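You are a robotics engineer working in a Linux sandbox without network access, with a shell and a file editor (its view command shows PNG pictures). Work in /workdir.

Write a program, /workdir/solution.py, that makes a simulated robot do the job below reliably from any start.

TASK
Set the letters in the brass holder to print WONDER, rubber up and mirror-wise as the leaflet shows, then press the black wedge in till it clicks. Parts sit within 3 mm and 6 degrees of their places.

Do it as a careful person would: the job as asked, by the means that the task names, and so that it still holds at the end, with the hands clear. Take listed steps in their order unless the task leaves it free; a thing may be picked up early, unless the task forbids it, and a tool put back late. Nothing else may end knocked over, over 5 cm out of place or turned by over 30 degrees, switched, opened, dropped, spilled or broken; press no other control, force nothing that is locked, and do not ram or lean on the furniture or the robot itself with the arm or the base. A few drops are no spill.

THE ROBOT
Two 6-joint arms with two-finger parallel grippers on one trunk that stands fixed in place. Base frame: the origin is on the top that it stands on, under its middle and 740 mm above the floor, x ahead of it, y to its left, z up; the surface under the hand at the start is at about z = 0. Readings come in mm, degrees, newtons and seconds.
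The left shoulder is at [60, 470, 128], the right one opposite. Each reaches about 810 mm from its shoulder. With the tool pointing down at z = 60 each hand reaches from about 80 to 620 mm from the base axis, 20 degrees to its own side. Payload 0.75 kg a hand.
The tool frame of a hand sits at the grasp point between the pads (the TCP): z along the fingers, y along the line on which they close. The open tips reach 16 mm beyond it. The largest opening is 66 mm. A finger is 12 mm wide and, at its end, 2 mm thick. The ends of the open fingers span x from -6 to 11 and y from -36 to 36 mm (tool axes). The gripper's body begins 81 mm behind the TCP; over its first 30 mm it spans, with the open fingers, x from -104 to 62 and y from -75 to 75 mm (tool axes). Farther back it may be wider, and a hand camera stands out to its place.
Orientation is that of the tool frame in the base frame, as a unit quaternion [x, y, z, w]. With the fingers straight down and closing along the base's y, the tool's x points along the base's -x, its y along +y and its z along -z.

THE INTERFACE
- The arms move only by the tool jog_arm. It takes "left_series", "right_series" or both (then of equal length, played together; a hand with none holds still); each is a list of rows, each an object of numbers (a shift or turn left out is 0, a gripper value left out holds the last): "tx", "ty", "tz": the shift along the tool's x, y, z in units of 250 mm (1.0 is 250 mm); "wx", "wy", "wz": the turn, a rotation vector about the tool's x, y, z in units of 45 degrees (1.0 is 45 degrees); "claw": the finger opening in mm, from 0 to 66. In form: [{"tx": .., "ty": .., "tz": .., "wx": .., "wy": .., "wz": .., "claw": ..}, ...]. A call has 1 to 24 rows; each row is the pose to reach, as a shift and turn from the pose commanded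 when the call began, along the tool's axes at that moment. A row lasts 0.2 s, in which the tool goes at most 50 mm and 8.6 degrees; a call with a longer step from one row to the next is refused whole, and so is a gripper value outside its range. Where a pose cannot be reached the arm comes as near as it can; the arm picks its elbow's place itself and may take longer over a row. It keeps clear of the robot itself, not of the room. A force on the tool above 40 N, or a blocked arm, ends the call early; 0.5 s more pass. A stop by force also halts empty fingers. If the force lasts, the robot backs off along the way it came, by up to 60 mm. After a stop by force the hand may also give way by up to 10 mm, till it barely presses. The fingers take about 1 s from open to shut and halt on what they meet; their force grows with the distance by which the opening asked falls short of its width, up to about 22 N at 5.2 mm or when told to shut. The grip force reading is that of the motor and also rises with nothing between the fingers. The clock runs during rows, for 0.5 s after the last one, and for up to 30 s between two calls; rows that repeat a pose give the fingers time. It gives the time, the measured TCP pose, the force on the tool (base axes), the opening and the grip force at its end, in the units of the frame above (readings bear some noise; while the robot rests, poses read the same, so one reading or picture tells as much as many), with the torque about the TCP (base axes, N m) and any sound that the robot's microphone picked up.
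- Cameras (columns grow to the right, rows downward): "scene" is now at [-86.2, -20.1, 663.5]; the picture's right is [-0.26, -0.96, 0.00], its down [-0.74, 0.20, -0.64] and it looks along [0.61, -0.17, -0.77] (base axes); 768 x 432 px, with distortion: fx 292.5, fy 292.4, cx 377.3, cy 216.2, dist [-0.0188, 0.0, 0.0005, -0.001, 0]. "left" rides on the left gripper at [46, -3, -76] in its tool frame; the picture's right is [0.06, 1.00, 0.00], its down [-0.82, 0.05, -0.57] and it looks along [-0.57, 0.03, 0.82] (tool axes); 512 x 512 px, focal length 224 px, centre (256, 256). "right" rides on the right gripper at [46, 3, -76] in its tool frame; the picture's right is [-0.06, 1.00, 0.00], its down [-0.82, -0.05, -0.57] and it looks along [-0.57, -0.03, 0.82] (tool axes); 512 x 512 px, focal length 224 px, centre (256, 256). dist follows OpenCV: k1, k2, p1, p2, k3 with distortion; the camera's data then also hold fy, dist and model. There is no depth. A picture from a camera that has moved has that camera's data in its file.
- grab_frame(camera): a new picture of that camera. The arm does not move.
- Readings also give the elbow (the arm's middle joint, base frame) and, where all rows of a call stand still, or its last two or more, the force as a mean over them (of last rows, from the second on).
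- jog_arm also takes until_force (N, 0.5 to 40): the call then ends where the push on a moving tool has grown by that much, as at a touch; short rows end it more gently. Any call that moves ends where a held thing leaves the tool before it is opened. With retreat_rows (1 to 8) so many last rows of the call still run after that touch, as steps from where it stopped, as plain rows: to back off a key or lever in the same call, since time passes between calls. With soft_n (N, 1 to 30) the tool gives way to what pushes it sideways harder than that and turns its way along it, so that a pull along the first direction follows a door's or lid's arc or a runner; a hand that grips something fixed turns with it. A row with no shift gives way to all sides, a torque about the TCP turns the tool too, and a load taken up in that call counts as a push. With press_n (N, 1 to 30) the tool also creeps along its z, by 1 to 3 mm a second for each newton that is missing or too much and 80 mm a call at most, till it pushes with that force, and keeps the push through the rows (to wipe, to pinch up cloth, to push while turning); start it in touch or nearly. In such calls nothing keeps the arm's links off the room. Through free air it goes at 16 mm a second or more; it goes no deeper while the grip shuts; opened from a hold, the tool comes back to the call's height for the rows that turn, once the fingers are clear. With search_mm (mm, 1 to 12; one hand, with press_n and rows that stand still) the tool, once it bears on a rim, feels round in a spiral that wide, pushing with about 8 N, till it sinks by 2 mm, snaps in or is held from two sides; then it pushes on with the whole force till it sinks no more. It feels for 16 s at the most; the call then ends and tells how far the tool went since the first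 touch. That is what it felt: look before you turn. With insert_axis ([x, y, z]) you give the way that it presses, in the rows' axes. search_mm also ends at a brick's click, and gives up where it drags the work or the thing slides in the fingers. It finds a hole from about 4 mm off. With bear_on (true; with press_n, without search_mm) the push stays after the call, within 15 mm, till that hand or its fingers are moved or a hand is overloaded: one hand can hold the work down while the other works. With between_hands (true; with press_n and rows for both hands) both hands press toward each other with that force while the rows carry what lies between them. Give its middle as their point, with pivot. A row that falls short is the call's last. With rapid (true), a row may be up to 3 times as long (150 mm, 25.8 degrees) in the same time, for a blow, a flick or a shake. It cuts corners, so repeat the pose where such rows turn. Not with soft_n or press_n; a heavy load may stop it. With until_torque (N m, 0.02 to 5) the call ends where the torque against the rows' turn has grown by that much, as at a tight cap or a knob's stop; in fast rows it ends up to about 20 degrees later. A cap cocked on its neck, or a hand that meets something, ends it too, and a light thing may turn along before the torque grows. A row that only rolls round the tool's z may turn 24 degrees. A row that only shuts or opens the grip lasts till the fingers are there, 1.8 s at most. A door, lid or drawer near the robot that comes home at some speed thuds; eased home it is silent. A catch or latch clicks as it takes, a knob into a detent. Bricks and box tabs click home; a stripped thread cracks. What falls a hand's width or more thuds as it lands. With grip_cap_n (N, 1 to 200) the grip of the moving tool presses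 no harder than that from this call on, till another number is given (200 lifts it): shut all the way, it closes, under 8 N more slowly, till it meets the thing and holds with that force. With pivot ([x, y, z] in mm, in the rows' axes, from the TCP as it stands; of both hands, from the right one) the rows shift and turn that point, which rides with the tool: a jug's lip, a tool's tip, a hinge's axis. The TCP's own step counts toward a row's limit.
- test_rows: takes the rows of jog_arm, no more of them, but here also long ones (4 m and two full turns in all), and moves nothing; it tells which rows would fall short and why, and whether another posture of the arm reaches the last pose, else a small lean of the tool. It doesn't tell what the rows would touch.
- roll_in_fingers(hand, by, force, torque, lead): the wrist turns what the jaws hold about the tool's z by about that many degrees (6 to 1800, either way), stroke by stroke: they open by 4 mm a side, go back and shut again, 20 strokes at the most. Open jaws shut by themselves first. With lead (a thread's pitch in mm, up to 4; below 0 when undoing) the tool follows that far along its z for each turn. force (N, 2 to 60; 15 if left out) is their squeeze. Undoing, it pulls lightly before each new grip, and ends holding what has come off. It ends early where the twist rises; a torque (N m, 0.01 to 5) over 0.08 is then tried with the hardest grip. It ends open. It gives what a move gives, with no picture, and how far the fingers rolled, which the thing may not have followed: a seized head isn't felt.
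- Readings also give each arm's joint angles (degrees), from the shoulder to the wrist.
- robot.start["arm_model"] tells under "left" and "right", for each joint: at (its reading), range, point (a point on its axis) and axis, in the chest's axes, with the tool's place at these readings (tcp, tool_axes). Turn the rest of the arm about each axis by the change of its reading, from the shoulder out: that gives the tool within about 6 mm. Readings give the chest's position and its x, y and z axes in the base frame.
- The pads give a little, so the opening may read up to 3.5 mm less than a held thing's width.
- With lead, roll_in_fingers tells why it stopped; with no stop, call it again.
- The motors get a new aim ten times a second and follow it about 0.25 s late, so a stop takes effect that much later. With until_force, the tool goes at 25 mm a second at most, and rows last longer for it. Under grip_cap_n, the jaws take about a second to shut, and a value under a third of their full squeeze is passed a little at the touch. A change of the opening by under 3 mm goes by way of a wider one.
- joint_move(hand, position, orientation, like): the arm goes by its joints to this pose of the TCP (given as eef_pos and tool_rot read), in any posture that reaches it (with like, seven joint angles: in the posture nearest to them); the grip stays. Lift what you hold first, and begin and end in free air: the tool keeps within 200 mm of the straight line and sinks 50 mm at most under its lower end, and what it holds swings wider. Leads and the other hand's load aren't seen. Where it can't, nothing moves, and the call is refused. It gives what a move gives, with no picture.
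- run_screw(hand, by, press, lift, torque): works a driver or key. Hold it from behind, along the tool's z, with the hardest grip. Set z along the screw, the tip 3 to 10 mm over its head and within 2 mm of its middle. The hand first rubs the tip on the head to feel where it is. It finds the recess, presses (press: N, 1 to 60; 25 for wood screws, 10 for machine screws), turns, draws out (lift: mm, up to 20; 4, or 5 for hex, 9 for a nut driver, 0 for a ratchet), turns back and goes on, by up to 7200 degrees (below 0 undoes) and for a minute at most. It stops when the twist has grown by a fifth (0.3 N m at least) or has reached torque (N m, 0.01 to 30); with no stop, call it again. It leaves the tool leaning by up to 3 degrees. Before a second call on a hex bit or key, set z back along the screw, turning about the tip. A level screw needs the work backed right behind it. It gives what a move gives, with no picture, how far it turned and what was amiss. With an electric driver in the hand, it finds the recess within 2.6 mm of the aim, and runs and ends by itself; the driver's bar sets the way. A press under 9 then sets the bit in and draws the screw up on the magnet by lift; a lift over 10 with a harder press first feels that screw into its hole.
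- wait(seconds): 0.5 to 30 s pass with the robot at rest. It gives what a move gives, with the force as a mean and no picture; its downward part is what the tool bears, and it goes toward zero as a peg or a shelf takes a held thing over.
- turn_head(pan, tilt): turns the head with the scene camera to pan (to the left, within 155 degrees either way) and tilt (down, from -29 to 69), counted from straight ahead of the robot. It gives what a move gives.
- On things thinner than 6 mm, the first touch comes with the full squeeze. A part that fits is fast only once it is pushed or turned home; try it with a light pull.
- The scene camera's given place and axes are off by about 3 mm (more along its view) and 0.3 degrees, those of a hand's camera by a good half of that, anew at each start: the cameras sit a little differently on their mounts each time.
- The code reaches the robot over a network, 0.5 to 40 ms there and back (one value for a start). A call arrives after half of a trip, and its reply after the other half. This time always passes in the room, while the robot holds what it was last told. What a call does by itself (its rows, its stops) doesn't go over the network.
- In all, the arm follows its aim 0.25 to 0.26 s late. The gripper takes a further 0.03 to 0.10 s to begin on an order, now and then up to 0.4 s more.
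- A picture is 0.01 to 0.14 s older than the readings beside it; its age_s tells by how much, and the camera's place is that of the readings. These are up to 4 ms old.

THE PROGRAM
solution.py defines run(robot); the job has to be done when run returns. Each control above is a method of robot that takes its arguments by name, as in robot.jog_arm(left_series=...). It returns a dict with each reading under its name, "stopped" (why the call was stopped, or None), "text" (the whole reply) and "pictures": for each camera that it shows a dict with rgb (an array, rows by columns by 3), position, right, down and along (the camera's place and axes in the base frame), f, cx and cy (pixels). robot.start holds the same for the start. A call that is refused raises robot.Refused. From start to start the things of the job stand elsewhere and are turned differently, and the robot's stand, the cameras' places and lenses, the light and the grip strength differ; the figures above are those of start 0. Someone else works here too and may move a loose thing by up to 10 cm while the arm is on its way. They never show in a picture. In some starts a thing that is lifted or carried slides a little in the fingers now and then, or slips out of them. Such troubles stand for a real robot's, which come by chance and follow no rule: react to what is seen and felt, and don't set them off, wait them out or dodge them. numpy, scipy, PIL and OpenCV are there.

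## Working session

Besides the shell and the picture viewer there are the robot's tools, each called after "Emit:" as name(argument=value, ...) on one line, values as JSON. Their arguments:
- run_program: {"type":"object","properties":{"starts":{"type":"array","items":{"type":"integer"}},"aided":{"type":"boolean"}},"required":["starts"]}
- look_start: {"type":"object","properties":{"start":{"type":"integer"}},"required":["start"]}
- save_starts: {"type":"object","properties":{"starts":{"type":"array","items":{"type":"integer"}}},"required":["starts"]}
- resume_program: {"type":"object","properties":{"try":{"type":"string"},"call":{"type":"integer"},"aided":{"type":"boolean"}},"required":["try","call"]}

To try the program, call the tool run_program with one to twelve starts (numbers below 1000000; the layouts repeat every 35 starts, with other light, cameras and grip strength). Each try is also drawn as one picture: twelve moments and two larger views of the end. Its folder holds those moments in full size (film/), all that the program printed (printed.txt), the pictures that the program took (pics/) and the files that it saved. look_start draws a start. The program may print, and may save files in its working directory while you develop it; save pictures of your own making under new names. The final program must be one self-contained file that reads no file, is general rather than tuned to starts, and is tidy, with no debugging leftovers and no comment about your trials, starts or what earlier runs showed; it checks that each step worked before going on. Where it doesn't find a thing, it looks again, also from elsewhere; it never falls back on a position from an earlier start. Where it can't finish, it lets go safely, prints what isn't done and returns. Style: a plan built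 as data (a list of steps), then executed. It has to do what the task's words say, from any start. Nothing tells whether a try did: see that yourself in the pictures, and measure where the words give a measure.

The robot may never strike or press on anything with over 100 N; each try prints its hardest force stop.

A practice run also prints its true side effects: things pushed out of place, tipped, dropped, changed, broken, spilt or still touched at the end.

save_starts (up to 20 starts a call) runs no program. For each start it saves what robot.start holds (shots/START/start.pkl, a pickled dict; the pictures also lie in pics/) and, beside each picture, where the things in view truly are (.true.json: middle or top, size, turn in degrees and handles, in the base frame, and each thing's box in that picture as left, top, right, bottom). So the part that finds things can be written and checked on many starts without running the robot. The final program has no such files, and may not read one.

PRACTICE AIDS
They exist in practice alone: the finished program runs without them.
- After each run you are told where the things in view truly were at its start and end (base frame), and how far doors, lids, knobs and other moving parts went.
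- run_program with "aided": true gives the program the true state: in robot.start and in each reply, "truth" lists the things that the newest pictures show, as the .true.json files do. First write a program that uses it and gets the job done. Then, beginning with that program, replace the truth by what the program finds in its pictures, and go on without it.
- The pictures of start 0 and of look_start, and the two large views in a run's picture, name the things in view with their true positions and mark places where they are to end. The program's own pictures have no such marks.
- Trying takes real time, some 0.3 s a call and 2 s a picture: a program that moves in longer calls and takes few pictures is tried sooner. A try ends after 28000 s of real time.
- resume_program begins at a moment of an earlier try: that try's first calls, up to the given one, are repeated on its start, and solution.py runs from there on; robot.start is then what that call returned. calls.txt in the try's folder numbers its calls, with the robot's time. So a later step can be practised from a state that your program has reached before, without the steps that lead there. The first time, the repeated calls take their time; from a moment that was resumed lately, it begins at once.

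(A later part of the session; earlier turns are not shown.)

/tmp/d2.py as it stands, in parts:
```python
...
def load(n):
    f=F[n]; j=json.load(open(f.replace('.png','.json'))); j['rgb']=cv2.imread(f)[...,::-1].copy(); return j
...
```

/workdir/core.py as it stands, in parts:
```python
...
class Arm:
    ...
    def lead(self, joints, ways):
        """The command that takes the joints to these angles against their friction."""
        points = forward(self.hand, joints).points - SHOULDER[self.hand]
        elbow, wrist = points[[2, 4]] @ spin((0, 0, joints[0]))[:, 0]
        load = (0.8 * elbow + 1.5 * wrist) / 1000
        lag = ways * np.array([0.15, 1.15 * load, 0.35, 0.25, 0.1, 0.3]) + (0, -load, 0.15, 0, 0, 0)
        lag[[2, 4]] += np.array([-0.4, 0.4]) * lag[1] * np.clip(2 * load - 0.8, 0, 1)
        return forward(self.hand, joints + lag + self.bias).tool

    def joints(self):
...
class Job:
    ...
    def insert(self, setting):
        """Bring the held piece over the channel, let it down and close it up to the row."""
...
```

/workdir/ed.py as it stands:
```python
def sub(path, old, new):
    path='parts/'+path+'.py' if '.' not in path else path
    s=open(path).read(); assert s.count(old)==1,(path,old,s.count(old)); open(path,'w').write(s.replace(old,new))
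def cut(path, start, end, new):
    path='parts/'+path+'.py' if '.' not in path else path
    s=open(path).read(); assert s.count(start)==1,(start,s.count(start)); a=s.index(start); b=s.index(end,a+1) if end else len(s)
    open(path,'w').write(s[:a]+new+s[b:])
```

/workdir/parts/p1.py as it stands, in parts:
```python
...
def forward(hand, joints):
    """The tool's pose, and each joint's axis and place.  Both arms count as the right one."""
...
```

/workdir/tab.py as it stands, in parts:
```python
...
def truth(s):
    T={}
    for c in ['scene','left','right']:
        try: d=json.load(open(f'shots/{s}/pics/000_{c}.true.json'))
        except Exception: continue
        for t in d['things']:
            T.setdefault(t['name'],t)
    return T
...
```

```bash
cd /workdir && cat parts/p5*
```

```text
# ---------------------------------------------------------------------------------------- the job

HOVER = 58.0                                     # a carried piece's foot over the holder's base
ENTRY_SIDE, ENTRY_ROLL = 3.5, 5.0                # a piece enters with one edge of its foot first
SLIDES = sorted(itertools.product((0, 4, -4, 8, -8), (0, 6), (0, 16, -16, 32, -32)),
                key=lambda slide: np.abs(slide) @ (4, 2, 1))     # in the fingers: x, z and pitch
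ATTEMPTS = 10


class Job:
    def __init__(self, robot):
        self.robot, self.sounds = robot, []
        self.arms = {hand: Arm(robot, hand, self.sounds) for hand in SIDE}
        self.room, self.arm = Room(self.arms), self.arms["left"]
        self.held, self.hold = None, None        # the piece in the hand, and the tool's pose on it
        self.direct = False                      # whether this hold is the one to set it with
        self.entry = 1                           # the side of the channel to enter from
        self.stale = False                       # whether things may have moved since the survey

    # ------------------------------------------------------------------------------------ moving

    def travel(self, goal, claw=None):
        arm = self.arm
        opening = max(arm.value("grip_width"), claw or 0)
        arm.follow(self.room.route(arm.hand, arm.tool(), goal, opening), claw)
        self.check_grip()

    def rise(self, height):
        tool = self.arm.tool()
        self.arm.glide(lifted(self.arm.hand, tool, height), lifted(self.arm.hand, tool, height / 2))

    def park(self):
        home = upright(395, SHOULDER[self.arm.hand][1], 0, 230) @ DOWN
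        if apart(home, self.arm.tool()) > 30:
            self.travel(home)

    def use(self, hand):
        """Give the table to one arm."""
        if hand != self.arm.hand:
            self.park()
            self.arm = self.arms[hand]

    def open_fingers(self):
        self.arm.grip(grasp_width(self.held, self.hold) + 12)

    def release(self):
        """Ease off, let go and lift the hand away."""
        self.arm.glide(self.arm.tool())
        self.open_fingers()
        self.held = None
        self.rise(55)

    def check_grip(self):
        if self.held and self.arm.value("grip_width") < grasp_width(self.held, self.hold) - 7:
            raise Trouble(f"the {self.held} has left the fingers")

    # ----------------------------------------------------------------------------------- looking

    def survey(self):
        """Look over the table with the head, the arms out of the way."""
        self.park()
        for pan, tilt in ((-20, 62), (0, 66), (-40, 58)):
            self.robot.turn_head(pan=pan, tilt=tilt)
            picture = self.robot.grab_frame(camera="scene")["pictures"]["scene"]
            if self.room.survey(View(picture, camera_pose(picture))):
                self.stale = False
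                return
        raise Trouble("the holder is not in sight")

    def level(self, view, place, spread):
        """Learn the hand's tilt from a thing that lies flat; gives that thing's true pose."""
        spread = place[:3, :3] @ np.diag(np.square(spread)) @ place[:3, :3].T
        return self.arm.learn(view, righting(place), spread) @ place

    def study(self):
        """Take a picture with the hand and note the loose pieces in it."""
        view = self.arm.look()
        for _, fit in self.room.read(view, self.arm.tilt_doubt())[:1]:
            distance = np.linalg.norm(view.camera[:3, 3] - carry(fit.pose, (0, 0, RUBBER_TOP)))
            if distance < 200:
                self.level(view, fit.pose, ((distance / 140) ** 2, (distance / 140) ** 2, 100))
        return view, self.room.notice(view, self.arm.tilt_doubt())

    def visit(self, point, distance=160, **options):
        """Bring a hand's camera over a point; tells whether that can be done."""
        found = self.room.viewpoint(self.arm, point, distance, **options)
        if found:
            self.use(found[0])
            self.travel(found[1], 60)
        return bool(found)

    def find(self, name):
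        """Look at one unknown thing after the other, and then all over, till a piece is found."""
        room = self.room
        for thorough in (False, False, True):
            if name in room.pieces:
                return
            if self.stale:
                self.survey()
            visited, fallen, shades = [], [], room.shades * thorough
            while name not in room.pieces:
                spots = [spot for spot in room.strangers()
                         if all(np.linalg.norm(spot - done) > 20 for done in visited)]
                if not spots and (fallen or not shades):
                    break
                spots.sort(key=lambda spot: (spot[1] > 150, apart(pose(spot), self.arm.tool())))
                visited.append((spots or shades).pop(0))
                if self.visit(visited[-1] + (0, 0, 12)):
                    view, patches = self.study()
                    fits = [view.make_out(name, spot, TUMBLED, 0, self.arm.tilt_doubt())
                            for spot in patches * (name in room.dropped - {WEDGE})
                            if view.shows(spot, 15)]
                    fallen += filter(None, fits)
            if name not in room.pieces and fallen:
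                room.note(name, max(fallen, key=lambda fit: fit.share).pose)
            self.stale = name not in room.pieces
        if name not in room.pieces:
            raise Trouble(f"the {name} is nowhere to be seen")

    def sight_piece(self, view, name, guess):
        """The exact pose of a loose piece that lies about where it is thought to."""
        shape = (TOPS if self.room.in_holder(guess[:3, 3]) else SHAPES)[name]
        _, guess = view.best_outline(shape, nudges(guess, *[np.linspace(-6, 6, 9)] * 2, [0]))
        fit = view.fit(shape, guess, spread_of(guess, self.arm.tilt_doubt()), (4, 3, 2, 2))
        if fit.share < 0.6 or fit.count < 8:
            self.room.lose(name)
            raise Trouble(f"the {name} is not where it was")
        doubt = 1 if shape is SHAPES[name] else 4
        piece = self.level(view, fit.pose, doubt + 100 * np.round(abs(fit.pose[2, :3])))
        return turned(piece, righting(piece), SHAPES[name].middle + 9 * piece[2, :3])

    def sight_hold(self, view, on_brass=False):
        """See how the piece sits in the fingers; over brass, only if its top has moved."""
        name, free, fits = self.held, abs(self.hold[:3, 1]), []
        if on_brass and name == WEDGE:
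            return self.sight_wedge(view)
        blind, piece = view.blind * (name == WEDGE), inverse(self.hold)
        if on_brass and view.fit(TOPS[name], view.tool @ piece, [0.01] * 6, (2,), blind).share > 0.68:
            return
        for x, z, pitch in SLIDES:
            guess = view.tool @ shift(x, 0, z + 12) @ turn(y=pitch) @ shift(z=-12) @ piece
            fit = view.fit(SHAPES[name], guess, np.r_[1 + 7 * free, 4 - 3 * free], blind=blind,
                           on_brass=on_brass)
            legible = name != WEDGE and carry(inverse(fit.pose), view.camera[:3, 3])[2] > 55
            score = (fit.share + (view.reads(name, fit.pose) if legible else 0.75)
                     - angle_between(view.tool @ piece, fit.pose) / 150)
            fits.append((score, fit))
            if score > 1.62:
                break
        score, fit = max(fits, key=lambda pair: pair[0])
        if fit.share < 0.55 or score < 1.15:
            raise Trouble(f"the {name} does not sit right in the fingers")
        self.hold = inverse(fit.pose) @ view.tool

    def sight_wedge(self, view):
        """Before dark things the held wedge shows no more than how far it has slid down."""
        fits = [view.fit(SHAPES[WEDGE], view.tool @ inverse(self.hold) @ shift(z=-z),
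                         [0.01] * 5 + [1.5], (2, 2)) for z in (0, 2.5, 5, 7.5)]
        fit = max(fits, key=lambda fit: fit.share)
        if fit.share > 0.5:
            self.hold = inverse(fit.pose) @ view.tool

    def sight_holder(self, view, search=True):
        """Find the holder in a hand's picture, or without a search, only trim its pose."""
        room, blind, tilt = self.room, view.blind.copy(), self.arm.tilt_doubt()
        guess, shape = room.holder, FilledHolder(len(room.row[:LETTERS]), room.slack)
        if self.held:
            view.cover(blind, carry(view.tool @ inverse(self.hold), SHAPES[self.held].corners))
        guesses, spread, fits = [guess], (0.3 * tilt, tilt, 2, 1, 5, 3), []
        if search:
            places = nudges(guess, range(-24, 25, 6), range(-24, 25, 3), range(-9, 10, 3))
            _, found = view.best_outline(shape, places, blind, 4)
            along = carry(inverse(found), guess[:3, 3])[0]
            guesses = [found @ shift(along + x) for x in sorted(range(-30, 31, 5), key=abs)]
            spread = (*spread[:2], 5, 5, 5, 5)
        for guess in guesses:
            fits.append(view.fit(shape, guess, spread, (8, 6, 4, 3, 2, 2), blind))
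            if fits[-1].share > 0.9 and fits[-1].across >= 6:
                break
        fit = max(fits, key=lambda fit: fit.share + min(fit.across, 6) / 30)
        if not search and fit.count < 8 and (fit.share > 0.6 or not fit.count):
            return
        if fit.share < 0.6 or search and (fit.count < 20 or fit.across < 4):
            self.stale = search
            raise Trouble("the holder is not where it was")
        holder = self.level(view, fit.pose, (100, max(1, 70 / fit.count) ** 2, 100))
        near = np.clip(carry(inverse(holder), view.camera[:3, 3])[0], -60, 60)
        room.holder = turned(holder, righting(holder), (near, 0, RIM))

    def view_holder(self):
        """A picture of the whole holder from above."""
        headings = yaw_of(self.room.holder) + np.array([90, -90, 65, -65, 115, -115])
        if not self.visit(carry(self.room.holder, (0, 0, RIM)), 190, headings=headings):
            raise Trouble("no hand gets over the holder")
        view = self.arm.look()
        self.sight_holder(view)
        return view

    def shortfall(self, view, letter):
        """How far from its place a picture shows a letter of the row; None if it is not there."""
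        seat = self.room.holder @ shift(slot(letter), 0, FLOOR)
        places = nudges(seat, np.arange(-4, self.room.slack + 14, 0.5), (-1.5, 0, 1.5), [0])
        matches = [view.reads(letter, place) for place in places]
        if max(matches) > 0.55:
            return carry(inverse(seat), places[np.argmax(matches), :3, 3])[0]
        return None

    # ---------------------------------------------------------------------------------- handling

    def pick(self, name):
        self.find(name)
        room, planned = self.room, self.room.pieces[name]
        way = room.best_pick(name, planned)
        if way is None:
            room.forget(name)
            self.stale = True
            raise Trouble(f"no hand gets at the {name}")
        hand, hold, self.direct = way
        self.use(hand)
        arm, width = self.arm, grasp_width(name, hold)
        self.travel(lifted(hand, planned @ hold, LOOK_HEIGHT), width + 13)
        view, _ = self.study()
        if name not in room.pieces:
            self.stale = True
            raise Trouble(f"the {name} is no longer there")
        piece = room.pieces[name]
        if name in TWO_WAY and angle_between(piece, planned) > 90:
            piece = piece @ turn(z=180)
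        if apart(piece, planned) > 30 or angle_between(piece, planned) > 20:
            return
        room.failed.append((hand, piece @ hold))
        piece = self.sight_piece(view, name, piece)
        if room.table_strain(hand, name, piece, hold, leeway=8) == np.inf:
            return
        arm.settle(shift(z=LAST_LOOK) @ piece @ hold, 2.5, 2)
        piece = self.sight_piece(arm.look(), name, piece)
        if arm.settle(piece @ hold, 1.3, 4) > 4.5:
            raise Trouble(f"the fingers do not get round the {name}")
        self.held, self.hold = name, gripped(name, inverse(piece) @ arm.tool())
        room.forget(name)
        arm.grip(0)
        self.check_grip()
        room.failed.clear()
        self.rise(60)
        self.check_grip()
        self.sight_hold(arm.look())

    def put_down(self):
        """Stand the held piece on a free part of the table, from where it can be set."""
        arm, name = self.arm, self.held
        goal = self.room.stopover(arm.hand, name, self.hold, arm.tool() @ inverse(self.hold))
        if goal is None:
            raise Trouble(f"there is no room to put the {name} down")
        self.travel(lifted(arm.hand, goal @ self.hold, 45))
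        self.sight_hold(arm.look())
        arm.settle(shift(z=7) @ goal @ self.hold, 2, 3)
        for z in np.arange(0, -15, -2.5):
            height = arm.tool()[2, 3]
            arm.push(shift(z=z) @ goal @ self.hold)
            if height - arm.tool()[2, 3] < 1.2 and self.bears():
                break
        self.check_grip()
        self.room.note(name, goal)
        self.room.stopovers.append(name)
        self.release()

    def lookout(self, tool):
        """The least shift along the holder that has the camera over an end of it or of the row."""
        arm, room, options = self.arm, self.room, []
        marks = [(x * HOLDER_LENGTH / 2, 0, RIM) for x in (-1, 1)]
        marks += [(row_end(count) + room.slack, 0, FLOOR + RUBBER_TOP)
                  for count in {0, len(room.row[:LETTERS])} if room.row]
        for x in range(-120, 121, 5):
            place = within_reach(arm.hand, shift(*x * room.holder[:3, 0]) @ tool)
            camera = inverse(room.holder) @ place @ arm.mount
            _, down, along = carry(inverse(camera), marks).T
            off_centre = abs(np.degrees(np.arctan2(down, along)) + 36)
            off_centre[:2] += 100 * (camera[0, 3] * np.array([-1, 1]) > HOLDER_LENGTH / 2 - 6)
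            options.append((max(off_centre.min(), 5) + abs(x) / 25, place))
        return next((place for _, place in sorted(options, key=lambda option: option[0])
                     if room.strain(arm.hand, [place], DEPTH, FIXED) < 2.5), tool)

    def insert(self, setting):
        """Bring the held piece over the channel, let it down and close it up to the row."""
        arm, room, name = self.arm, self.room, self.held

        def at(z, y=0.0, roll=0.0, x=setting.entry):
            foot = shift(x, self.entry * y, z) @ turn(x=self.entry * roll)
            return room.holder @ foot @ setting.facing @ self.hold

        def look(search):
            view = arm.look()
            self.sight_hold(view, on_brass=True)
            self.sight_holder(view, search)

        self.travel(self.lookout(at(HOVER)))
        look(True)
        if not room.setting(arm.hand, name, self.hold, leeway=8):
            return
        arm.settle(at(HOVER - 6), 2, 2)
        arm.settle(at(RIM + 7, ENTRY_SIDE, ENTRY_ROLL), 2, 2)
        look(False)
        arm.settle(at(RIM + 4, ENTRY_SIDE, ENTRY_ROLL), 1, 4)
        self.direct = name != WEDGE              # a wedge that jams is taken up afresh
        self.enter(at)
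        if name == WEDGE:
            self.press_home(at)
        else:
            self.close_up(at, setting.end)
            self.check_grip()
        room.slack = (setting.end - slot(name)) * (name != WEDGE)
        room.row.append(name)
        self.release()

    def enter(self, at):
        """Dip one edge of the foot into the channel, slide to the far wall, straighten and sink."""
        arm, name = self.arm, self.held
        for deeper in (0, 2, 4):
            arm.push(at(RIM - 3 - deeper, ENTRY_SIDE, ENTRY_ROLL))
            if self.foot()[2] < RIM - 2 or self.bears():
                break
        height = self.foot()[2] - 0.7
        for beyond in (1.5, 4, 7, 10):
            arm.push(at(height, -beyond, ENTRY_ROLL))
            if self.entry * self.foot()[1] < 1.6:
                break
        side, stride = self.entry * self.foot()[1] - 1, 3.5
        for _ in range(6):
            height = self.foot()[2]
            arm.push(at(max(height - stride, FLOOR - 1), side))
            sunk, side = height - self.foot()[2], self.entry * self.foot()[1]
            if self.foot()[2] < FLOOR + 2 or sunk < 1.5 and self.bears():
                break
            stride = 4.5 if self.bears() else 7
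        highest = FLOOR + (6 if name == WEDGE else 4.5)
        if self.foot()[2] > highest:
            self.sight_hold(arm.look(), on_brass=True)
        if self.foot()[2] > highest and not self.latched():
            self.entry = -self.entry
            raise Trouble(f"the {name} does not go down into the channel")

    def close_up(self, at, end):
        """Push the held letter along the channel, and the row before it."""
        _, side, height = self.foot() * (1, self.entry, 1)
        for beyond in (3.5, 7, 11):
            if self.foot()[0] > end + 2.5:
                self.arm.push(at(height + 1, side, x=self.foot()[0]),
                              at(height + 1, side, x=end - beyond))
        if self.foot()[2] > height + 2.5:
            self.arm.push(at(height, side, x=self.foot()[0] - 1))

    def press_home(self, at):
        """Press the held wedge down, harder and harder, till it clicks and stays in when let go."""
        for _ in range(3):
            _, side, height = self.foot() * (1, self.entry, 1)
            for depth in np.arange(2, 18, 1.5):
                if not self.latched() and not self.bears(26):
                    self.arm.push(at(height - depth, side))
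            if not self.latched():
                break
            self.open_fingers()
            if self.latched():
                return
            self.arm.grip(0)
        raise Trouble("the wedge does not click")

    def latched(self):
        """Whether the wedge has been heard to click in, and not to come loose since."""
        heard = " ".join(self.sounds)
        return heard.rfind("snap") > heard.rfind("pop")

    def bears(self, force=4.5):
        return self.arm.value("force")[2] > force

    def foot(self):
        """Where the held piece's foot is in the holder's frame."""
        return (inverse(self.room.holder) @ self.arm.tool() @ inverse(self.hold))[:3, 3]

    def recover(self):
        """Get the hand into free air, and make sure of what it holds."""
        if self.held == WEDGE and self.latched():
            self.open_fingers()
            self.room.row = list(ROW)
        if self.held in self.room.row:
            self.release()
        if self.held and self.arm.value("grip_width") < grasp_width(self.held, self.hold) - 7:
            self.room.lose(self.held)
            self.held, self.stale = None, True
        if self.arm.tool()[2, 3] < 80:
            self.rise(90 - self.arm.tool()[2, 3])

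    # ------------------------------------------------------------------------------------- steps

    def take_stock(self):
        """Clear the view, find the holder and see which of its ends takes the wedge."""
        for hand in SIDE:
            self.use(hand)
            self.park()
            if not self.arm.calibrate():
                raise Trouble(f"the {hand} camera does not show its fingers")
        self.survey()
        view = self.view_holder()
        patch = np.array(list(itertools.product(range(-4, 5), range(-4, 5), [FLOOR])))
        plain, marked = (view.sample(view.channels[..., YELLOW], carry(
            self.room.holder, patch + (x, 0, 0))).mean() for x in (-MARK, MARK))
        if min(plain, marked) > 0.6 * max(plain, marked):
            raise Trouble("the wedge's place does not show in the holder")
        if plain < marked:
            self.room.holder = self.room.holder @ turn(z=180)

    def set_piece(self, name):
        """Bring the row as far as this piece, and see that it is right."""
        room = self.room
        for _ in range(16):
            if self.stale:
                self.survey()
            if name in room.row:
                return self.check_row()
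            if not self.held:
                self.pick(ROW[len(room.row)])
            elif self.direct and (setting := room.setting(self.arm.hand, self.held, self.hold, 8)):
                self.insert(setting)
            else:
                self.put_down()
        raise Trouble(f"the {name} cannot be brought to the holder")

    def check_row(self):
        """See that the letters are there and leave room; if not, count them as loose again."""
        room, view = self.room, self.view_holder()
        if WEDGE in room.row and not self.latched():
            room.row.remove(WEDGE)
            room.lose(WEDGE)
            raise Trouble("the wedge has come loose")
        for count, letter in enumerate(room.row[:LETTERS]):
            if view.shows(carry(room.seat(letter), (0, 0, GLYPH_TOP)), 9):
                short = self.shortfall(view, letter)
                if short is None or short > most_slack(room.row[-1]) + 4.5:
                    for name in room.row[count:]:
                        room.note(name, room.seat(name))
                    del room.row[count:]
                    raise Trouble(f"the {letter} is not in its place")
                if letter == room.row[-1]:
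                    room.slack = max(0.0, short)

    def let_go(self):
        """Leave off safely: nothing in the hand, and the hand out of the way."""
        for action in (self.recover, self.put_down, self.park):
            try:
                if self.held or action != self.put_down:
                    action()
            except (Trouble, self.robot.Refused) as trouble:
                print(f"While letting go: {trouble}.")


Step = namedtuple("Step", "words action arguments", defaults=[()])
PLAN = [
    Step("find the holder and the wedge's place in it", Job.take_stock),
    *(Step(f"set the {name}", Job.set_piece, (name,)) for name in ROW[:LETTERS]),
    Step("press the wedge in till it clicks", Job.set_piece, (WEDGE,)),
    Step("take the hands away", Job.park),
]


def carry_out(job, step):
    """Try a step until it has worked; tells whether it has."""
    for attempt in range(ATTEMPTS):
        try:
            if attempt:
                job.recover()
            step.action(job, *step.arguments)
            return True
        except (Trouble, job.robot.Refused) as trouble:
            print(f"Trying to {step.words}: {trouble}.")
    return False


def run(robot):
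    job = Job(robot)
    for number, step in enumerate(PLAN):
        if not carry_out(job, step):
            job.let_go()
            print("Not done: " + "; ".join(left.words for left in PLAN[number:]) + ".")
            return
    print("WONDER is set and the wedge has clicked.")
```

```bash
cd /workdir && sed -n 125,175p parts/p4.py; cat harness.py; cat q4.py; cat sm.py; cat off.py
```

```text
    def on_table(self, points):
        x, y = points[..., 0], points[..., 1]
        return ((carry(inverse(self.leaflet), points)[..., 0] < -4) & (np.hypot(x, y) > 72)
                & (x > -40) & (y > self.wall + 8) & (y < 235))

    def in_holder(self, point, margin=0.0):
        if self.holder is None:
            return False
        x, y, _ = abs(carry(inverse(self.holder), point))
        return x < HOLDER_LENGTH / 2 + margin and y < HOLDER_WIDTH / 2 + margin

    def seat(self, name):
        return self.holder @ shift(slot(name) + self.slack, 0, FLOOR)

    def middle(self, name):
        return carry(self.pieces[name], SHAPES[name].middle)

    def map_bounds(self, view):
        """Find the dark foot of the side wall and the bright foot of the leaflet."""
        ys = np.arange(-700.0, -540.0)
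        floor = np.stack(np.broadcast_arrays(np.arange(200.0, 460, 5)[:, None], ys, 0), -1)
        profile = np.median(view.sample(view.grey, floor), 0)
        self.wall = ys[np.argmax(gaussian_filter1d(profile, 14) - gaussian_filter1d(profile, 3))]
        places = nudges(upright(0, -200, 0), range(360, 620, 3), [0], range(-12, 13))
        line = np.array([(x, y, 0, 1) for y in range(-150, 151, 10) for x in (-5, 5)])
        grey = view.sample(view.grey, np.einsum("nij,pj->npi", places[:, :3], line))
        step = np.minimum(grey[:, 1::2] - grey[:, ::2], 50).mean(1)
        self.leaflet = places[np.argmax(step - 0.05 * places[:, 0, 3])]

    def map_holder(self, view, table):
        """Find the holder, but not which way round it lies; tells whether it was found."""
        fits = []
        for pixels in view.blobs(table & (view.yellowness > 0.42), 80):
            (x, y), (a, b), yaw = cv2.minAreaRect(np.float32(view.drop(pixels, 15)[:, :2]))
            if max(a, b) > 80:
                places = nudges(upright(x, y, yaw + 90 * (b > a)), range(-40, 41, 4),
                                range(-9, 10, 3), range(-8, 9, 2))
                _, guess = view.best_outline(HOLDER, places)
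                fits.append(view.fit(HOLDER, guess, (0.1, 0.1, 4, 6, 6, 0.5), (3, 2, 2)))
        fit = max(fits, key=lambda fit: fit.count, default=None)
        if fit is None or fit.share < 0.4:
            return False
        if self.holder is None:
            self.holder = upright(*fit.pose[:2, 3], yaw_of(fit.pose))
        swing = wrap(yaw_of(fit.pose) - yaw_of(self.holder), 180)
        if apart(fit.pose, self.holder) > 12 or abs(swing) > 8:
            self.holder = upright(*fit.pose[:2, 3], yaw_of(self.holder) + swing)
        return True

    def survey(self, view):
        """Take stock from the head's picture; tells whether the holder is in it."""


# ======================= DEV HARNESS =======================
import os, sys, pickle, time, traceback
np.set_printoptions(suppress=True, precision=1, linewidth=200)
NAMES={c:f'letter {c.lower()} stamp' for c in 'WONDERAS'}; NAMES['wedge']='locking wedge'; NAMES['holder']='brass letter holder'
class Logged:
    def __init__(s,r): s.r=r; s.start=r.start; s.Refused=r.Refused; s.log=[]; s.n=0; s.last=r.start; s.truth={}; s.hook=None; s.take(r.start)
    def take(s,out):
        for t in out.get('truth') or []: s.truth[t['name']]=t
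    def __getattr__(s,name):
        def f(**k):
            if s.hook: s.hook(name,k)
            out=getattr(s.r,name)(**k); s.n+=1
            if name=='grab_frame': say('  pic',max(os.listdir('pics'),key=lambda f:int(f.split('_')[0])) if os.path.isdir('pics') else '') if 0 else None
            if 'clock' in out: s.last=out
            if name=='grab_frame': s.take(out)
            if name!='test_rows' and 'short' in out['text']: say('SHORT',[l for l in out['text'].splitlines() if 'short' in l])
            if 'leant' in out['text']: say('LEANT',[l for l in out['text'].splitlines() if 'leant' in l])
            if out.get('heard'): say('HEARD',out['heard'],out.get('right_force'),out.get('left_force'))
            if out.get('stopped'): say('STOP',out['stopped'])
            s.log.append((s.n,name,k,{a:b for a,b in out.items() if a!='pictures'})); return out
        return f
R=None; OUT=None; DEPTHS=[0]
def say(*a): print('%3d %5.0f'%(R.n,R.last['clock']),' '*DEPTHS[0],*a,file=OUT,flush=True)
def tpose(name):
    t=R.truth.get(NAMES[name]); return t and upright(*t['centre'][:2],t['yaw'],t['foot_top_z'][0])
def trel(name):
    h,p=tpose('holder'),tpose(name)
    if h is None or p is None: return ''
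    return 'TRUE %s dxyz %s yaw %.0f tilt %s'%(name,carry(inverse(h),p[:3,3])-(slot(name),0,0),wrap(yaw_of(p)-yaw_of(h),180 if name in TWO_WAY else 360),R.truth[NAMES[name]]['tilt'])
def desc(m): return '%s %s'%(m[:3,3],spin_of(m))
def trace(cls,name,after=None,before=None):
    f=getattr(cls,name)
    def g(s,*a,**k):
        if before: say(name,before(s,*a,**k))
        DEPTHS[0]+=bool(before)
        try: r=f(s,*a,**k)
        except Trouble as t:
            if before: say('!!',name,t)
            raise
        finally: DEPTHS[0]-=bool(before)
        if after: say(name,'->',after(s,r,*a,**k))
        return r
    setattr(cls,name,g); return g
def pieces(j): return ' '.join('%s(%d,%d,%d%s)'%(n,p[0,3],p[1,3],yaw_of(p),',L%d'%lean_of(p) if lean_of(p)>5 else '') for n,p in j.room.pieces.items())+' strangers '+str([tuple(np.int32(s[:2]).tolist()) for s in j.room.strangers()])
def rel(j): 
    if not j.held: return desc(j.room.holder)
    m=inverse(j.room.holder)@j.arm.tool()@inverse(j.hold); return 'piece %s %s'%(m[:3,3]-(slot(j.held),0,0),spin_of(m))
def install():
    trace(Job,'pick',before=lambda j,n:n,after=lambda j,r,n:'%s %s w %.1f direct %d hold %s'%(j.held,j.arm.hand,j.arm.value('grip_width'),j.direct,j.held and '%s pitch %.0f'%(j.hold[:3,3],pitch_of(j.hold))))
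    trace(Job,'put_down',before=lambda j:j.held,after=lambda j,r:pieces(j))
    trace(Job,'insert',before=lambda j,s:'%s cost %.1f slack %.0f entry %.0f'%(j.held,s.cost,s.end-slot(j.held),s.entry-slot(j.held)))
    trace(Job,'survey',after=lambda j,r:pieces(j)+' H '+desc(j.room.holder))
    trace(Job,'study',after=lambda j,r:pieces(j)+' off '+str(j.arm.offsets))
    trace(Job,'sight_piece',after=lambda j,r,v,n,g:desc(r)+' true '+(desc(tpose(n)) if tpose(n) is not None else ''))
    trace(Job,'sight_holder',after=lambda j,r,*a:rel(j)+' '+(trel(j.held) if j.held else ''))
    trace(Job,'check_row',after=lambda j,r:'slack %.1f '%j.room.slack+trel(j.room.row[-1]))
    trace(Job,'recover',before=lambda j:'')
    f=View.fit
    def fit(s,shape,guess,spread,*a,**k):
        r=f(s,shape,guess,spread,*a,**k); c=sys._getframe(1).f_code.co_name
        if c in('sight_holder','sight_piece') and r.share<0.8 or c=='make_out' and r.share>0.6 and shape is not SHAPES[WEDGE]: say('  fit',c,'%.2f n%d a%d'%r[1:],desc(inverse(guess)@r.pose))
        return r
    View.fit=fit
    def recorded(name):
        f=getattr(Job,name)
        def g(s,v,*a,**k):
            r=s.room; REC.append((R.n,name,a,k,dict(camera=v.camera,tool=v.tool,held=s.held,hold=s.hold,holder=r.holder,row=list(r.row),slack=r.slack,tilt=s.arm.tilt_doubt())))
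            return f(s,v,*a,**k)
        setattr(Job,name,g)
    for n in ('sight_hold','sight_holder','sight_piece'): recorded(n)
    sh=Job.sight_hold
    def sight_hold(s,v,**k):
        h=s.hold; sh(s,v,**k); d=h@inverse(s.hold)
        if np.linalg.norm(d[:3,3])>1.5 or angle_between(h,s.hold)>2: say('  SLID',desc(d),k)
    Job.sight_hold=sight_hold
    p=Arm.push
    def push(s,*goals):
        try: p(s,*goals)
        finally:
            j=JOB[0]; say('  push',rel(j) if j.held else (inverse(j.room.holder)@s.tool())[:3,3],'F',j.room.holder[:3,:3].T@s.value('force'),'w',s.value('grip_width'))
    Arm.push=push
    st=Arm.settle
    def settle(s,goal,within,tries):
        n=R.n; d=st(s,goal,within,tries)
        if d>within: say('  settle left %.1f of %.1f after %d'%(d,within,R.n-n))
        return d
    Arm.settle=settle
    i=Job.__init__
    def init(s,r): i(s,r); JOB.append(s)
    Job.__init__=init
JOB=[]; REC=[]
_run=run
def run(robot):
    global R,OUT
    R=Logged(robot); OUT=open('res.txt','w'); install()
    if 'sabotage' in globals(): sabotage(R)
    t=time.process_time()
    try: _run(R)
    finally:
        pickle.dump((R.start,R.log),open('log.pkl','wb')); pickle.dump(REC,open('rec.pkl','wb'))
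        print('calls',R.n,'clock',R.last['clock'],'cpu %.0f'%(time.process_time()-t))
import pickle,glob,sys; from core import *
np.set_printoptions(suppress=True,precision=2,linewidth=200)
def rd(o,h): return pose(o[h+'_eef_pos'],Rotation.from_quat(o[h+'_tool_rot']).as_matrix())
D=[]
for f in sorted(glob.glob('runs/'+sys.argv[1]+'_*/log.pkl')):
    st,log=pickle.load(open(f,'rb')); cmd={h:rd(st,h) for h in SIDE}; last=st; ok={h:True for h in SIDE}
    for n,name,k,o in log:
        if name=='jog_arm':
            for h in SIDE:
                if h+'_series' in k:
                    rows=[cmd[h]@pose(np.array([r['tx'],r['ty'],r['tz']])*250,spin(np.array([r['wx'],r['wy'],r['wz']])*45)) for r in k[h+'_series']]
                    cmd[h]=rows[-1]
                    if o['stopped'] or 'out of reach' in o['text']: ok[h]=False
                    if ok[h] and len(rows)>=3 and 'claw' not in k[h+'_series'][0]:
                        J=[joints_for(h,r) for r in rows]
                        same=[i for i in range(len(J)-1) if np.allclose(J[i],J[i+1],atol=1e-6)]
                        if same and len(J)-same[-1]<=4:
                            lead,centre=J[same[-1]],J[-1]; a,b=joints_for(h,rd(last,h)),joints_for(h,rd(o,h))
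                            p=forward(h,b).points-SHOULDER[h]; e,w=p[[2,4]]@spin((0,0,b[0]))[:,0]; load=(0.8*e+1.5*w)/1000
                            D.append((f.split('/')[1][1:],h,load,a,b,lead,centre,e,w))
        if name=='joint_move':
            cmd[k['hand']]=pose(k['position'],Rotation.from_quat(k['orientation']).as_matrix()); ok[k['hand']]=True
        if 'right_eef_pos' in o: last=o
pickle.dump(D,open('my/lag.pkl','wb'))
for key in sorted({d[:2] for d in D}):
    E=[d for d in D if d[:2]==key]; out=[]
    if len(E)<15: continue
    for j in (0,1,2,4):
      for sg in (1,-1):
        v=[(d[5][j]-d[4][j],d[2]) for d in E if sg*(d[4][j]-d[3][j])>0.3 and sg*(d[5][j]-d[6][j])>0.05]
        if j==1: out.append('%5.2f±%.2f'%(np.median([a/b for a,b in v]),np.std([a/b for a,b in v])) if v else '    -     ')
        else: out.append('%5.2f±%.2f'%(np.median([a for a,b in v]),np.std([a for a,b in v])) if v else '    -     ')
      out.append('|')
    print('%-11s%-5s'%key,'L%.2f'%np.median([d[2] for d in E]),*out)
# sm.py run... : one summary per try from printed.txt/res.txt
import sys,glob,re,os
for d in sorted((d for a in sys.argv[1:] for d in glob.glob(f'runs/{int(a):03d}_start*')),key=lambda d:(d[:8],int(d.split('start')[1]))):
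    L=open(d+'/res.txt').read().splitlines() if os.path.exists(d+'/res.txt') else []
    c=lambda k:sum(k in l for l in L)
    print(d[5:],'picks',c('pick ->'),'relays',c('put_down ->'),'slid',sum('SLID' in l and abs(float(re.search(r'\[(.*?)\]',l)[1].split()[2]))>2.5 for l in L),'thud',c('thud'),'short',c('SHORT'),'stop',c('STOP'),'leant',c('LEANT'),'maxF %.0f'%max([0]+[abs(float(x)) for l in L if ' push ' in l for x in re.search(r'F \[(.*?)\]',l)[1].split()]),'left',sum('pick ->' in l and ' left ' in l for l in L),'calls',L and L[-1].split()[0])
# offline helpers: rebuild views of a logged run
import sys,pickle,re,time,json,cv2; sys.path.insert(0,'/workdir')
from core import *
from pic import files,full
from mont import mont
np.set_printoptions(suppress=True,precision=1,linewidth=200)
class Run:
    def __init__(s,run):
        s.run=run=full(run); s.F=files(run); s.start,s.log=pickle.load(open(f'runs/{run}/log.pkl','rb')); s.Refused=Exception
        s.arms={h:Arm(s,h,[]) for h in SIDE}; s.lines=open(f'runs/{run}/res.txt').read().splitlines()
        for h in SIDE:
            n=[n for n in s.F if h in s.F[n]][0]; s.at(n); s.arms[h].calibrate()
    def at(s,n):
        f=s.F[n]; j=json.load(open(f.replace('.png','.json'))); j['rgb']=cv2.imread(f)[...,::-1].copy(); s.p=j
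        rep=[l[3] for l in s.log if l[0]<n and 'clock' in l[3] and 'right_eef_pos' in l[3]]
        for a in s.arms.values(): a.reply=rep[-1] if rep else s.start
        s.hand='left' if 'left' in f else 'right'
    def grab_frame(s,camera): return {'pictures':{camera:s.p}}
    def view(s,n):
        s.at(n); return s.arms[s.hand].look()
    def truth(s,n):
        return {t['name']:t for t in [l for l in s.log if l[0]==n][0][3].get('truth') or []}
def overlay(v,shape,place,blind=None,brass=False,box=(200,140,310,280),k=3,label=''):
    x0,y0,x1,y1=box
    im=cv2.resize(np.uint8(np.clip(v.rgb[y0:y1,x0:x1,::-1],0,255)),None,fx=k,fy=k,interpolation=cv2.INTER_CUBIC)
    pts,ways,ch=v.edge_points(shape,place,blind)
    if len(pts):
        e,o,c=v.find_edges(place,pts,ways,ch,2,brass)
        for p,q,ok in zip(v.project(carry(place,pts)),e,c):
            cv2.circle(im,tuple(np.int32((p-(x0,y0)+.5)*k)),2,(0,255,0) if ok and np.linalg.norm(p-q)<1 else (0,0,255),-1)
    cv2.putText(im,label,(5,20),0,0.6,(255,0,0),2); return im
```

```bash
cd /workdir && python3 q4.py 020 && cat > q6.py <<'E'
import pickle,numpy as np
np.set_printoptions(suppress=True,precision=2,linewidth=200)
D=pickle.load(open('my/lag.pkl','rb'))
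print(len(D))
# lag = lead - reached, for joints that moved
for j in range(6):
  for sg in (1,-1):
    E=[d for d in D if sg*(d[4][j]-d[3][j])>0.3 and sg*(d[5][j]-d[6][j])>0.02]
    y=np.array([d[5][j]-d[4][j] for d in E]); 
    e=np.array([d[7] for d in E])/1000; w=np.array([d[8] for d in E])/1000; L=np.array([d[2] for d in E])
    l1=np.array([d[5][1]-d[4][1] for d in E]); s1=np.array([np.sign(d[4][1]-d[3][1])*(abs(d[4][1]-d[3][1])>.2) for d in E])
    l2=np.array([d[5][2]-d[4][2] for d in E])
    out=[]
    for nm,A in (('c',np.c_[np.ones(len(y))]),('L',np.c_[L]),('c,L',np.c_[np.ones(len(y)),L]),('c,e,w',np.c_[np.ones(len(y)),e,w]),('c,e,w,l1',np.c_[np.ones(len(y)),e,w,l1] if j!=1 else np.c_[np.ones(len(y)),e,w,l2])):
        wt=np.ones(len(y))
        for it in range(10):
            c=np.linalg.lstsq(A*wt[:,None],y*wt,rcond=None)[0]; r=y-A@c; s=1.48*np.median(abs(r)); wt=1/np.sqrt(1+(r/(2*s))**2)
        out.append('%s %s s%.2f'%(nm,c,s))
    print(j,sg,len(y),' | '.join(out))
E
python3 q6.py
```

```text
20_start15 left  L0.90  0.15±0.14 -0.13±0.14 | -0.30±0.60 -2.32±0.32 |  0.24±1.04 -0.72±1.28 | -0.05±0.73 -0.44±0.67 |
20_start15 right L0.83  0.09±0.12 -0.34±0.10 | -0.29±0.33 -2.50±0.20 |  0.05±0.10 -0.85±0.26 |  0.16±0.22 -0.13±0.24 |
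20_start17 right L0.73  0.16±0.09 -0.02±0.14 | -0.16±0.26 -2.13±0.19 | -0.02±0.15 -1.02±0.22 |  0.30±0.20 -0.14±0.15 |
20_start18 right L0.53  0.11±0.14 -0.15±0.15 | -0.12±0.31 -2.16±0.43 |  0.11±0.13 -0.94±0.15 |  0.12±0.10 -0.22±0.15 |
20_start23 left  L0.85  0.13±0.09 -0.14±0.15 | -0.19±0.29 -2.32±0.22 |  0.13±0.47 -0.84±0.42 |  0.19±0.26 -0.31±0.29 |
20_start23 right L0.75  0.17±0.20 -0.09±0.13 | -0.21±0.62 -2.32±0.40 |  0.09±0.32 -0.84±0.34 |  0.06±0.28 -0.25±0.38 |
20_start7  left  L0.98  0.20±0.15 -0.17±0.10 | -0.26±0.18 -2.11±0.15 | -0.14±0.44 -0.89±0.31 |  0.20±0.25 -0.01±0.34 |
20_start7  right L0.86  0.23±0.14 -0.09±0.07 | -0.14±0.38 -2.22±0.37 | -0.17±0.15 -0.89±0.25 |  0.23±0.24 -0.23±0.19 |
673
0 1 85 c [0.14] s0.13 | L [0.17] s0.14 | c,L [0.13 0.01] s0.13 | c,e,w [ 0.08 -0.24  0.23] s0.13 | c,e,w,l1 [-0.02 -0.7   0.68  0.03] s0.13
0 -1 82 c [-0.14] s0.14 | L [-0.17] s0.15 | c,L [-0.19  0.07] s0.14 | c,e,w [-0.75 -2.72  2.43] s0.14 | c,e,w,l1 [-0.69 -2.44  2.16 -0.01] s0.14
1 1 142 c [-0.16] s0.20 | L [-0.24] s0.23 | c,L [ 0.25 -0.55] s0.19 | c,e,w [ 0.14 -1.05 -0.32] s0.20 | c,e,w,l1 [ 1.23  4.26 -5.15 -0.31] s0.18
1 -1 135 c [-1.85] s0.63 | L [-2.28] s0.19 | c,L [ 0.08 -2.38] s0.19 | c,e,w [-0.   -2.24 -3.26] s0.19 | c,e,w,l1 [ 0.67  2.24 -6.72 -0.27] s0.16
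2 1 139 c [0.03] s0.24 | L [0.05] s0.24 | c,L [0.01 0.03] s0.24 | c,e,w [-1.15 -5.82  4.91] s0.21 | c,e,w,l1 [ 0.11 -0.55 -0.36 -0.19] s0.20
2 -1 203 c [-0.86] s0.29 | L [-1.] s0.36 | c,L [-0.99  0.17] s0.30 | c,e,w [-0.24  3.38 -2.66] s0.28 | c,e,w,l1 [-0.    4.84 -3.98 -0.13] s0.31
3 1 110 c [0.18] s0.11 | L [0.18] s0.13 | c,L [ 0.32 -0.17] s0.10 | c,e,w [ 0.42  0.37 -0.67] s0.10 | c,e,w,l1 [ 0.43  0.42 -0.72 -0.  ] s0.09
3 -1 85 c [-0.14] s0.13 | L [-0.16] s0.13 | c,L [-0.11 -0.03] s0.13 | c,e,w [ 0.13  1.18 -1.07] s0.14 | c,e,w,l1 [ 0.15  1.24 -1.13 -0.  ] s0.13
4 1 152 c [0.14] s0.23 | L [0.16] s0.24 | c,L [ 0.19 -0.06] s0.23 | c,e,w [ 0.83  2.84 -2.63] s0.24 | c,e,w,l1 [ 0.73  1.87 -1.53  0.29] s0.24
4 -1 129 c [-0.22] s0.25 | L [-0.33] s0.28 | c,L [-0.04 -0.28] s0.27 | c,e,w [ 0.59  2.91 -3.04] s0.27 | c,e,w,l1 [-0.12  0.29  0.03  0.18] s0.27
5 1 141 c [0.19] s0.15 | L [0.21] s0.16 | c,L [ 0.23 -0.05] s0.15 | c,e,w [-0.62 -4.03  3.35] s0.15 | c,e,w,l1 [-0.68 -4.29  3.61  0.01] s0.14
5 -1 150 c [-0.18] s0.19 | L [-0.19] s0.20 | c,L [-0.33  0.18] s0.17 | c,e,w [-0.12  1.29 -0.65] s0.17 | c,e,w,l1 [-0.04  1.63 -1.   -0.02] s0.17
```

```bash
cd /workdir && cat > q6.py <<'E'
import pickle,numpy as np
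np.set_printoptions(suppress=True,precision=2,linewidth=200)
D=pickle.load(open('my/lag.pkl','rb'))
def rob(A,y):
    wt=np.ones(len(y))
    for it in range(10):
        c=np.linalg.lstsq(A*wt[:,None],y*wt,rcond=None)[0]; r=y-A@c; s=1.48*np.median(abs(r)); wt=1/np.sqrt(1+(r/(2*s))**2)
    return c,s,np.percentile(abs(r),90)
for j in (1,2,4):
  for lo,hi in ((0,.6),(.6,.8),(.8,.95),(.95,2)):
    E=[d for d in D if abs(d[4][j]-d[3][j])>0.3 and (d[4][j]-d[3][j])*(d[5][j]-d[6][j])>0 and lo<d[2]<hi]
    y=np.array([d[5][j]-d[4][j] for d in E]); L=np.array([d[2] for d in E])
    sg=np.array([np.sign(d[4][j]-d[3][j]) for d in E]); 
    s1=np.array([np.sign(d[5][1]-d[6][1])*(abs(d[5][1]-d[6][1])>.05) for d in E])
    one=np.ones(len(y))
    if j==1: print(j,lo,len(y),'L, L*sg  %s s%.2f p90 %.2f'%rob(np.c_[L,L*sg],y))
    else: print(j,lo,len(y),'1,sg %s s%.2f p90 %.2f'%rob(np.c_[one,sg],y),'| 1,sg,s1 %s s%.2f p90 %.2f'%rob(np.c_[one,sg,s1],y))
E
python3 q6.py; grep -c "settle left" runs/020_*/res.txt; grep "settle left" runs/020_start{7,17,23}/res.txt | awk '{print $5,$7,$9}' | tr '\n' ';'
```

```text
1 0 53 L, L*sg  [-1.13  1.13] s0.16 p90 0.25
1 0.6 73 L, L*sg  [-1.2   1.02] s0.14 p90 0.23
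1 0.8 58 L, L*sg  [-1.2   1.01] s0.17 p90 0.31
1 0.95 96 L, L*sg  [-1.35  0.99] s0.25 p90 0.57
2 0 62 1,sg [-0.43  0.49] s0.16 p90 0.29 | 1,sg,s1 [-0.44  0.52 -0.05] s0.17 p90 0.30
2 0.6 102 1,sg [-0.42  0.42] s0.20 p90 0.30 | 1,sg,s1 [-0.42  0.42  0.  ] s0.20 p90 0.30
2 0.8 73 1,sg [-0.52  0.38] s0.27 p90 0.49 | 1,sg,s1 [-0.48  0.44 -0.18] s0.27 p90 0.44
2 0.95 114 1,sg [-0.24  0.49] s0.57 p90 0.99 | 1,sg,s1 [-0.25  0.46 -0.07] s0.61 p90 0.99
4 0 68 1,sg [0.01 0.15] s0.19 p90 0.29 | 1,sg,s1 [0.02 0.24 0.12] s0.20 p90 0.25
4 0.6 65 1,sg [-0.08  0.15] s0.19 p90 0.28 | 1,sg,s1 [-0.08  0.15  0.03] s0.18 p90 0.27
4 0.8 51 1,sg [0.06 0.18] s0.23 p90 0.45 | 1,sg,s1 [0.08 0.12 0.26] s0.21 p90 0.39
4 0.95 106 1,sg [-0.14  0.22] s0.35 p90 0.71 | 1,sg,s1 [-0.09  0.13  0.3 ] s0.35 p90 0.65
runs/020_start15/res.txt:33
runs/020_start17/res.txt:21
runs/020_start18/res.txt:13
runs/020_start23/res.txt:24
runs/020_start7/res.txt:23
left of after;left of after;left of after;left of after;left of after;left of after;4.2 2.0 2;4.1 2.5 2;6.9 2.0 2;3.9 2.0 2;5.9 2.5 2;2.4 1.3 4;2.7 2.0 2;3.6 2.0 2;1.0 1.0 4;4.5 2.5 2;4.6 2.0 2;2.0 2.0 2;4.9 2.5 2;3.0 2.0 3;4.9 2.5 2;7.5 2.0 2;3.6 2.0 2;left of after;left of after;left of after;left of after;left of after;5.4 2.5 2;2.1 1.3 4;5.0 2.0 2;5.8 2.5 2;4.4 2.5 2;4.5 2.0 2;4.1 2.0 2;2.2 2.0 2;4.3 2.5 2;4.1 2.0 2;1.4 1.3 4;6.1 2.0 3;7.3 2.5 2;1.8 1.3 4;4.7 2.0 2;2.0 2.0 2;left of after;left of after;left of after;left of after;left of after;left of after;6.0 2.5 2;6.1 2.0 2;1.1 1.0 4;3.7 2.0 3;6.2 2.5 2;5.0 2.0 2;8.3 2.0 2;6.8 2.5 2;3.0 1.3 4;3.0 2.0 2;2.8 2.0 2;4.3 2.5 2;3.9 2.0 2;11.3 2.0 2;15.8 1.0 4;3.1 2.0 3;8.1 2.5 2;3.0 2.0 2;
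```

```bash
cd /workdir && python3 - <<'E'
from ed import *
sub('p3','''        lag = ways * np.array([0.15, 1.15 * load, 0.35, 0.25, 0.1, 0.3]) + (0, -load, 0.15, 0, 0, 0)
        lag[[2, 4]] += np.array([-0.4, 0.4]) * lag[1] * np.clip(2 * load - 0.8, 0, 1)
        return forward(self.hand, joints + lag + self.bias).tool
''','''        sag = np.array([0, -1.22 * load, -0.42, 0, 0, 0])
        friction = np.array([0.14, 1.02 * load, 0.43, 0.18, 0.15, 0.22])
        return forward(self.hand, joints + sag + ways * friction + self.bias).tool
''')
E
cat q5.py; cat tab.py; cat plan1.py; python3 - <<'E'
import sys; sys.path.insert(0,'/workdir')
from tab import *
import numpy as np
out=[]
for s in range(35):
    T=truth(s)
    for n,t in (T.items() if isinstance(T,dict) else [(t['name'],t) for t in T]):
        if 'stamp' in n or 'wedge' in n:
            c=t['centre']; d=np.hypot(c[0]-60,c[1]+470)
            if d<190: out.append((round(d),s,n,c,t['yaw'],round(np.degrees(np.arctan2(c[1]+470,c[0]-60)))))
for o in sorted(out): print(o)
E
```

```text
from plan1 import *
room=room_for(18); room.holder=upright(225.6,-312.6,49.9); room.row=list(ROW[:6]); room.pieces={k:v for k,v in room.pieces.items() if k in 'AS'}
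print('wall',room.wall)
for pos in ((174,-427),(179,-419)):
  piece=upright(*pos,-33); room.pieces[WEDGE]=piece; k=0
  for effort,hold in holds(WEDGE,piece):
    tools=[piece@hold,*(lifted('right',piece@hold,z) for z in (LAST_LOOK,LOOK_HEIGHT))]
    c=[room.clearance('right',t,grasp_width(WEDGE,hold)+13,room.balls(WEDGE)) for t in tools]
    if min(c)>-4:
        t=tools[0]; k+=1
        if pos[0]==174 and k%3==0: print('%.1f pitch %.0f head %.0f'%(effort,pitch_of(t),yaw_of(t)),np.array(c),joints_for('right',t),'d',np.linalg.norm((carry(t,[(0,0,0),(0,0,-110)])-SHOULDER['right'])[:,:2],axis=1))
  print(pos,k)
st,log=pickle.load(open('runs/020_start18/log.pkl','rb'))
import collections
print(collections.Counter(l[3]['text'][:230] for l in log if 262<=l[0]<=354 and l[1]=='test_rows').most_common(4))
import json,pickle,glob
import numpy as np
def truth(s):
    T={}
    for c in ['scene','left','right']:
        try: d=json.load(open(f'shots/{s}/pics/000_{c}.true.json'))
        except Exception: continue
        for t in d['things']:
            T.setdefault(t['name'],t)
    return T
if __name__=='__main__':
  for s in range(35):
    T=truth(s)
    d=pickle.load(open(f'shots/{s}/start.pkl','rb'))
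    out=[]
    for n in ['brass letter holder']+[f'letter {c} stamp' for c in 'wonderas']+['locking wedge']:
        t=T.get(n)
        k='H' if 'holder' in n else ('K' if 'wedge' in n else n[7].upper())
        out.append(f"{k}({t['centre'][0]:.0f},{t['centre'][1]:.0f},{t['yaw']:.0f}{',T%d'%t['tilt'] if t['tilt'] else ''})" if t else f'{k}(-)')
    print(s,' '.join(out))
    print('    L',d['left_eef_pos'],'R',d['right_eef_pos'],d['head pan, tilt'],d['pictures']['scene']['position'], d['pictures']['scene']['f'], d['pictures']['left']['f'])
import sys,pickle,time; from core import *; from tab import truth
np.set_printoptions(suppress=True,precision=1,linewidth=200)
NAMES={c:f'letter {c.lower()} stamp' for c in 'WONDERAS'}; NAMES['wedge']='locking wedge'
class A:
    def can_take(s,t): return True
def room_for(s):
    T=truth(s); st=pickle.load(open(f'shots/{s}/start.pkl','rb')); room=Room({h:A() for h in SIDE})
    p=st['pictures']['scene']; room.map_bounds(View(p,camera_pose(p)))
    h=T['brass letter holder']; room.holder=upright(*h['centre'][:2],h['yaw'])
    for n,k in NAMES.items():
        if k in T: room.pieces[n]=upright(*T[k]['centre'][:2],T[k]['yaw'])
    return room
if __name__=='__main__':
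  for s in map(int,sys.argv[1:]):
    room=room_for(s); out=[]; t=time.time()
    for name in ROW:
        if name not in room.pieces: out.append(name+'?'); room.row.append(name); continue
        txt=name[0]
        for k in range(5):
            piece=room.pieces[name]; way=room.best_pick(name,piece)
            if way is None: txt+=' NOPICK'; break
            hand,hold,direct=way; txt+=' %s%.0f'%(hand[0],pitch_of(hold)); hold=gripped(name,hold); del room.pieces[name]
            if direct:
                st=room.setting(hand,name,hold,8); txt+='(%.1f,%.0f)'%(st.cost,st.end-slot(name)); room.slack=st.end-slot(name); break
            goal=room.stopover(hand,name,hold,piece)
            if goal is None: txt+=' NOROOM'; break
            room.note(name,goal); room.stopovers.append(name); txt+='>'
        else: txt+=' LOOP'
        room.pieces.pop(name,None); room.row.append(name); out.append(txt)
    print(s,'|'.join(out),'%.0fs'%(time.time()-t),flush=True)
(116, 31, 'locking wedge', [70.0, -354.0, 14.0], 115.0, 85)
(122, 0, 'letter r stamp', [136.0, -375.0, 16.0], -94.0, 51)
(124, 16, 'letter n stamp', [81.0, -348.0, 16.0], -13.0, 80)
(126, 28, 'letter r stamp', [180.0, -507.0, 16.0], -127.0, -17)
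(129, 18, 'locking wedge', [179.0, -419.0, 14.0], -35.0, 23)
(143, 5, 'letter n stamp', [196.0, -427.0, 16.0], 129.0, 18)
(144, 6, 'letter r stamp', [190.0, -409.0, 16.0], 79.0, 25)
(150, 27, 'locking wedge', [209.0, -486.0, 14.0], -69.0, -6)
(156, 23, 'letter n stamp', [216.0, -463.0, 16.0], 67.0, 3)
(163, 34, 'letter o stamp', [221.0, -497.0, 16.0], 178.0, -10)
(164, 25, 'locking wedge', [221.0, -439.0, 14.0], 151.0, 11)
(167, 16, 'letter d stamp', [195.0, -371.0, 16.0], 116.0, 36)
(178, 28, 'letter s stamp', [238.0, -460.0, 16.0], -90.0, 3)
(179, 17, 'letter r stamp', [169.0, -328.0, 16.0], 180.0, 52)
(179, 33, 'letter r stamp', [228.0, -408.0, 16.0], -95.0, 20)
(184, 30, 'letter o stamp', [208.0, -361.0, 16.0], -165.0, 36)
(188, 7, 'letter s stamp', [238.0, -410.0, 16.0], -90.0, 19)
(188, 31, 'letter s stamp', [238.0, -410.0, 16.0], -90.0, 19)
```

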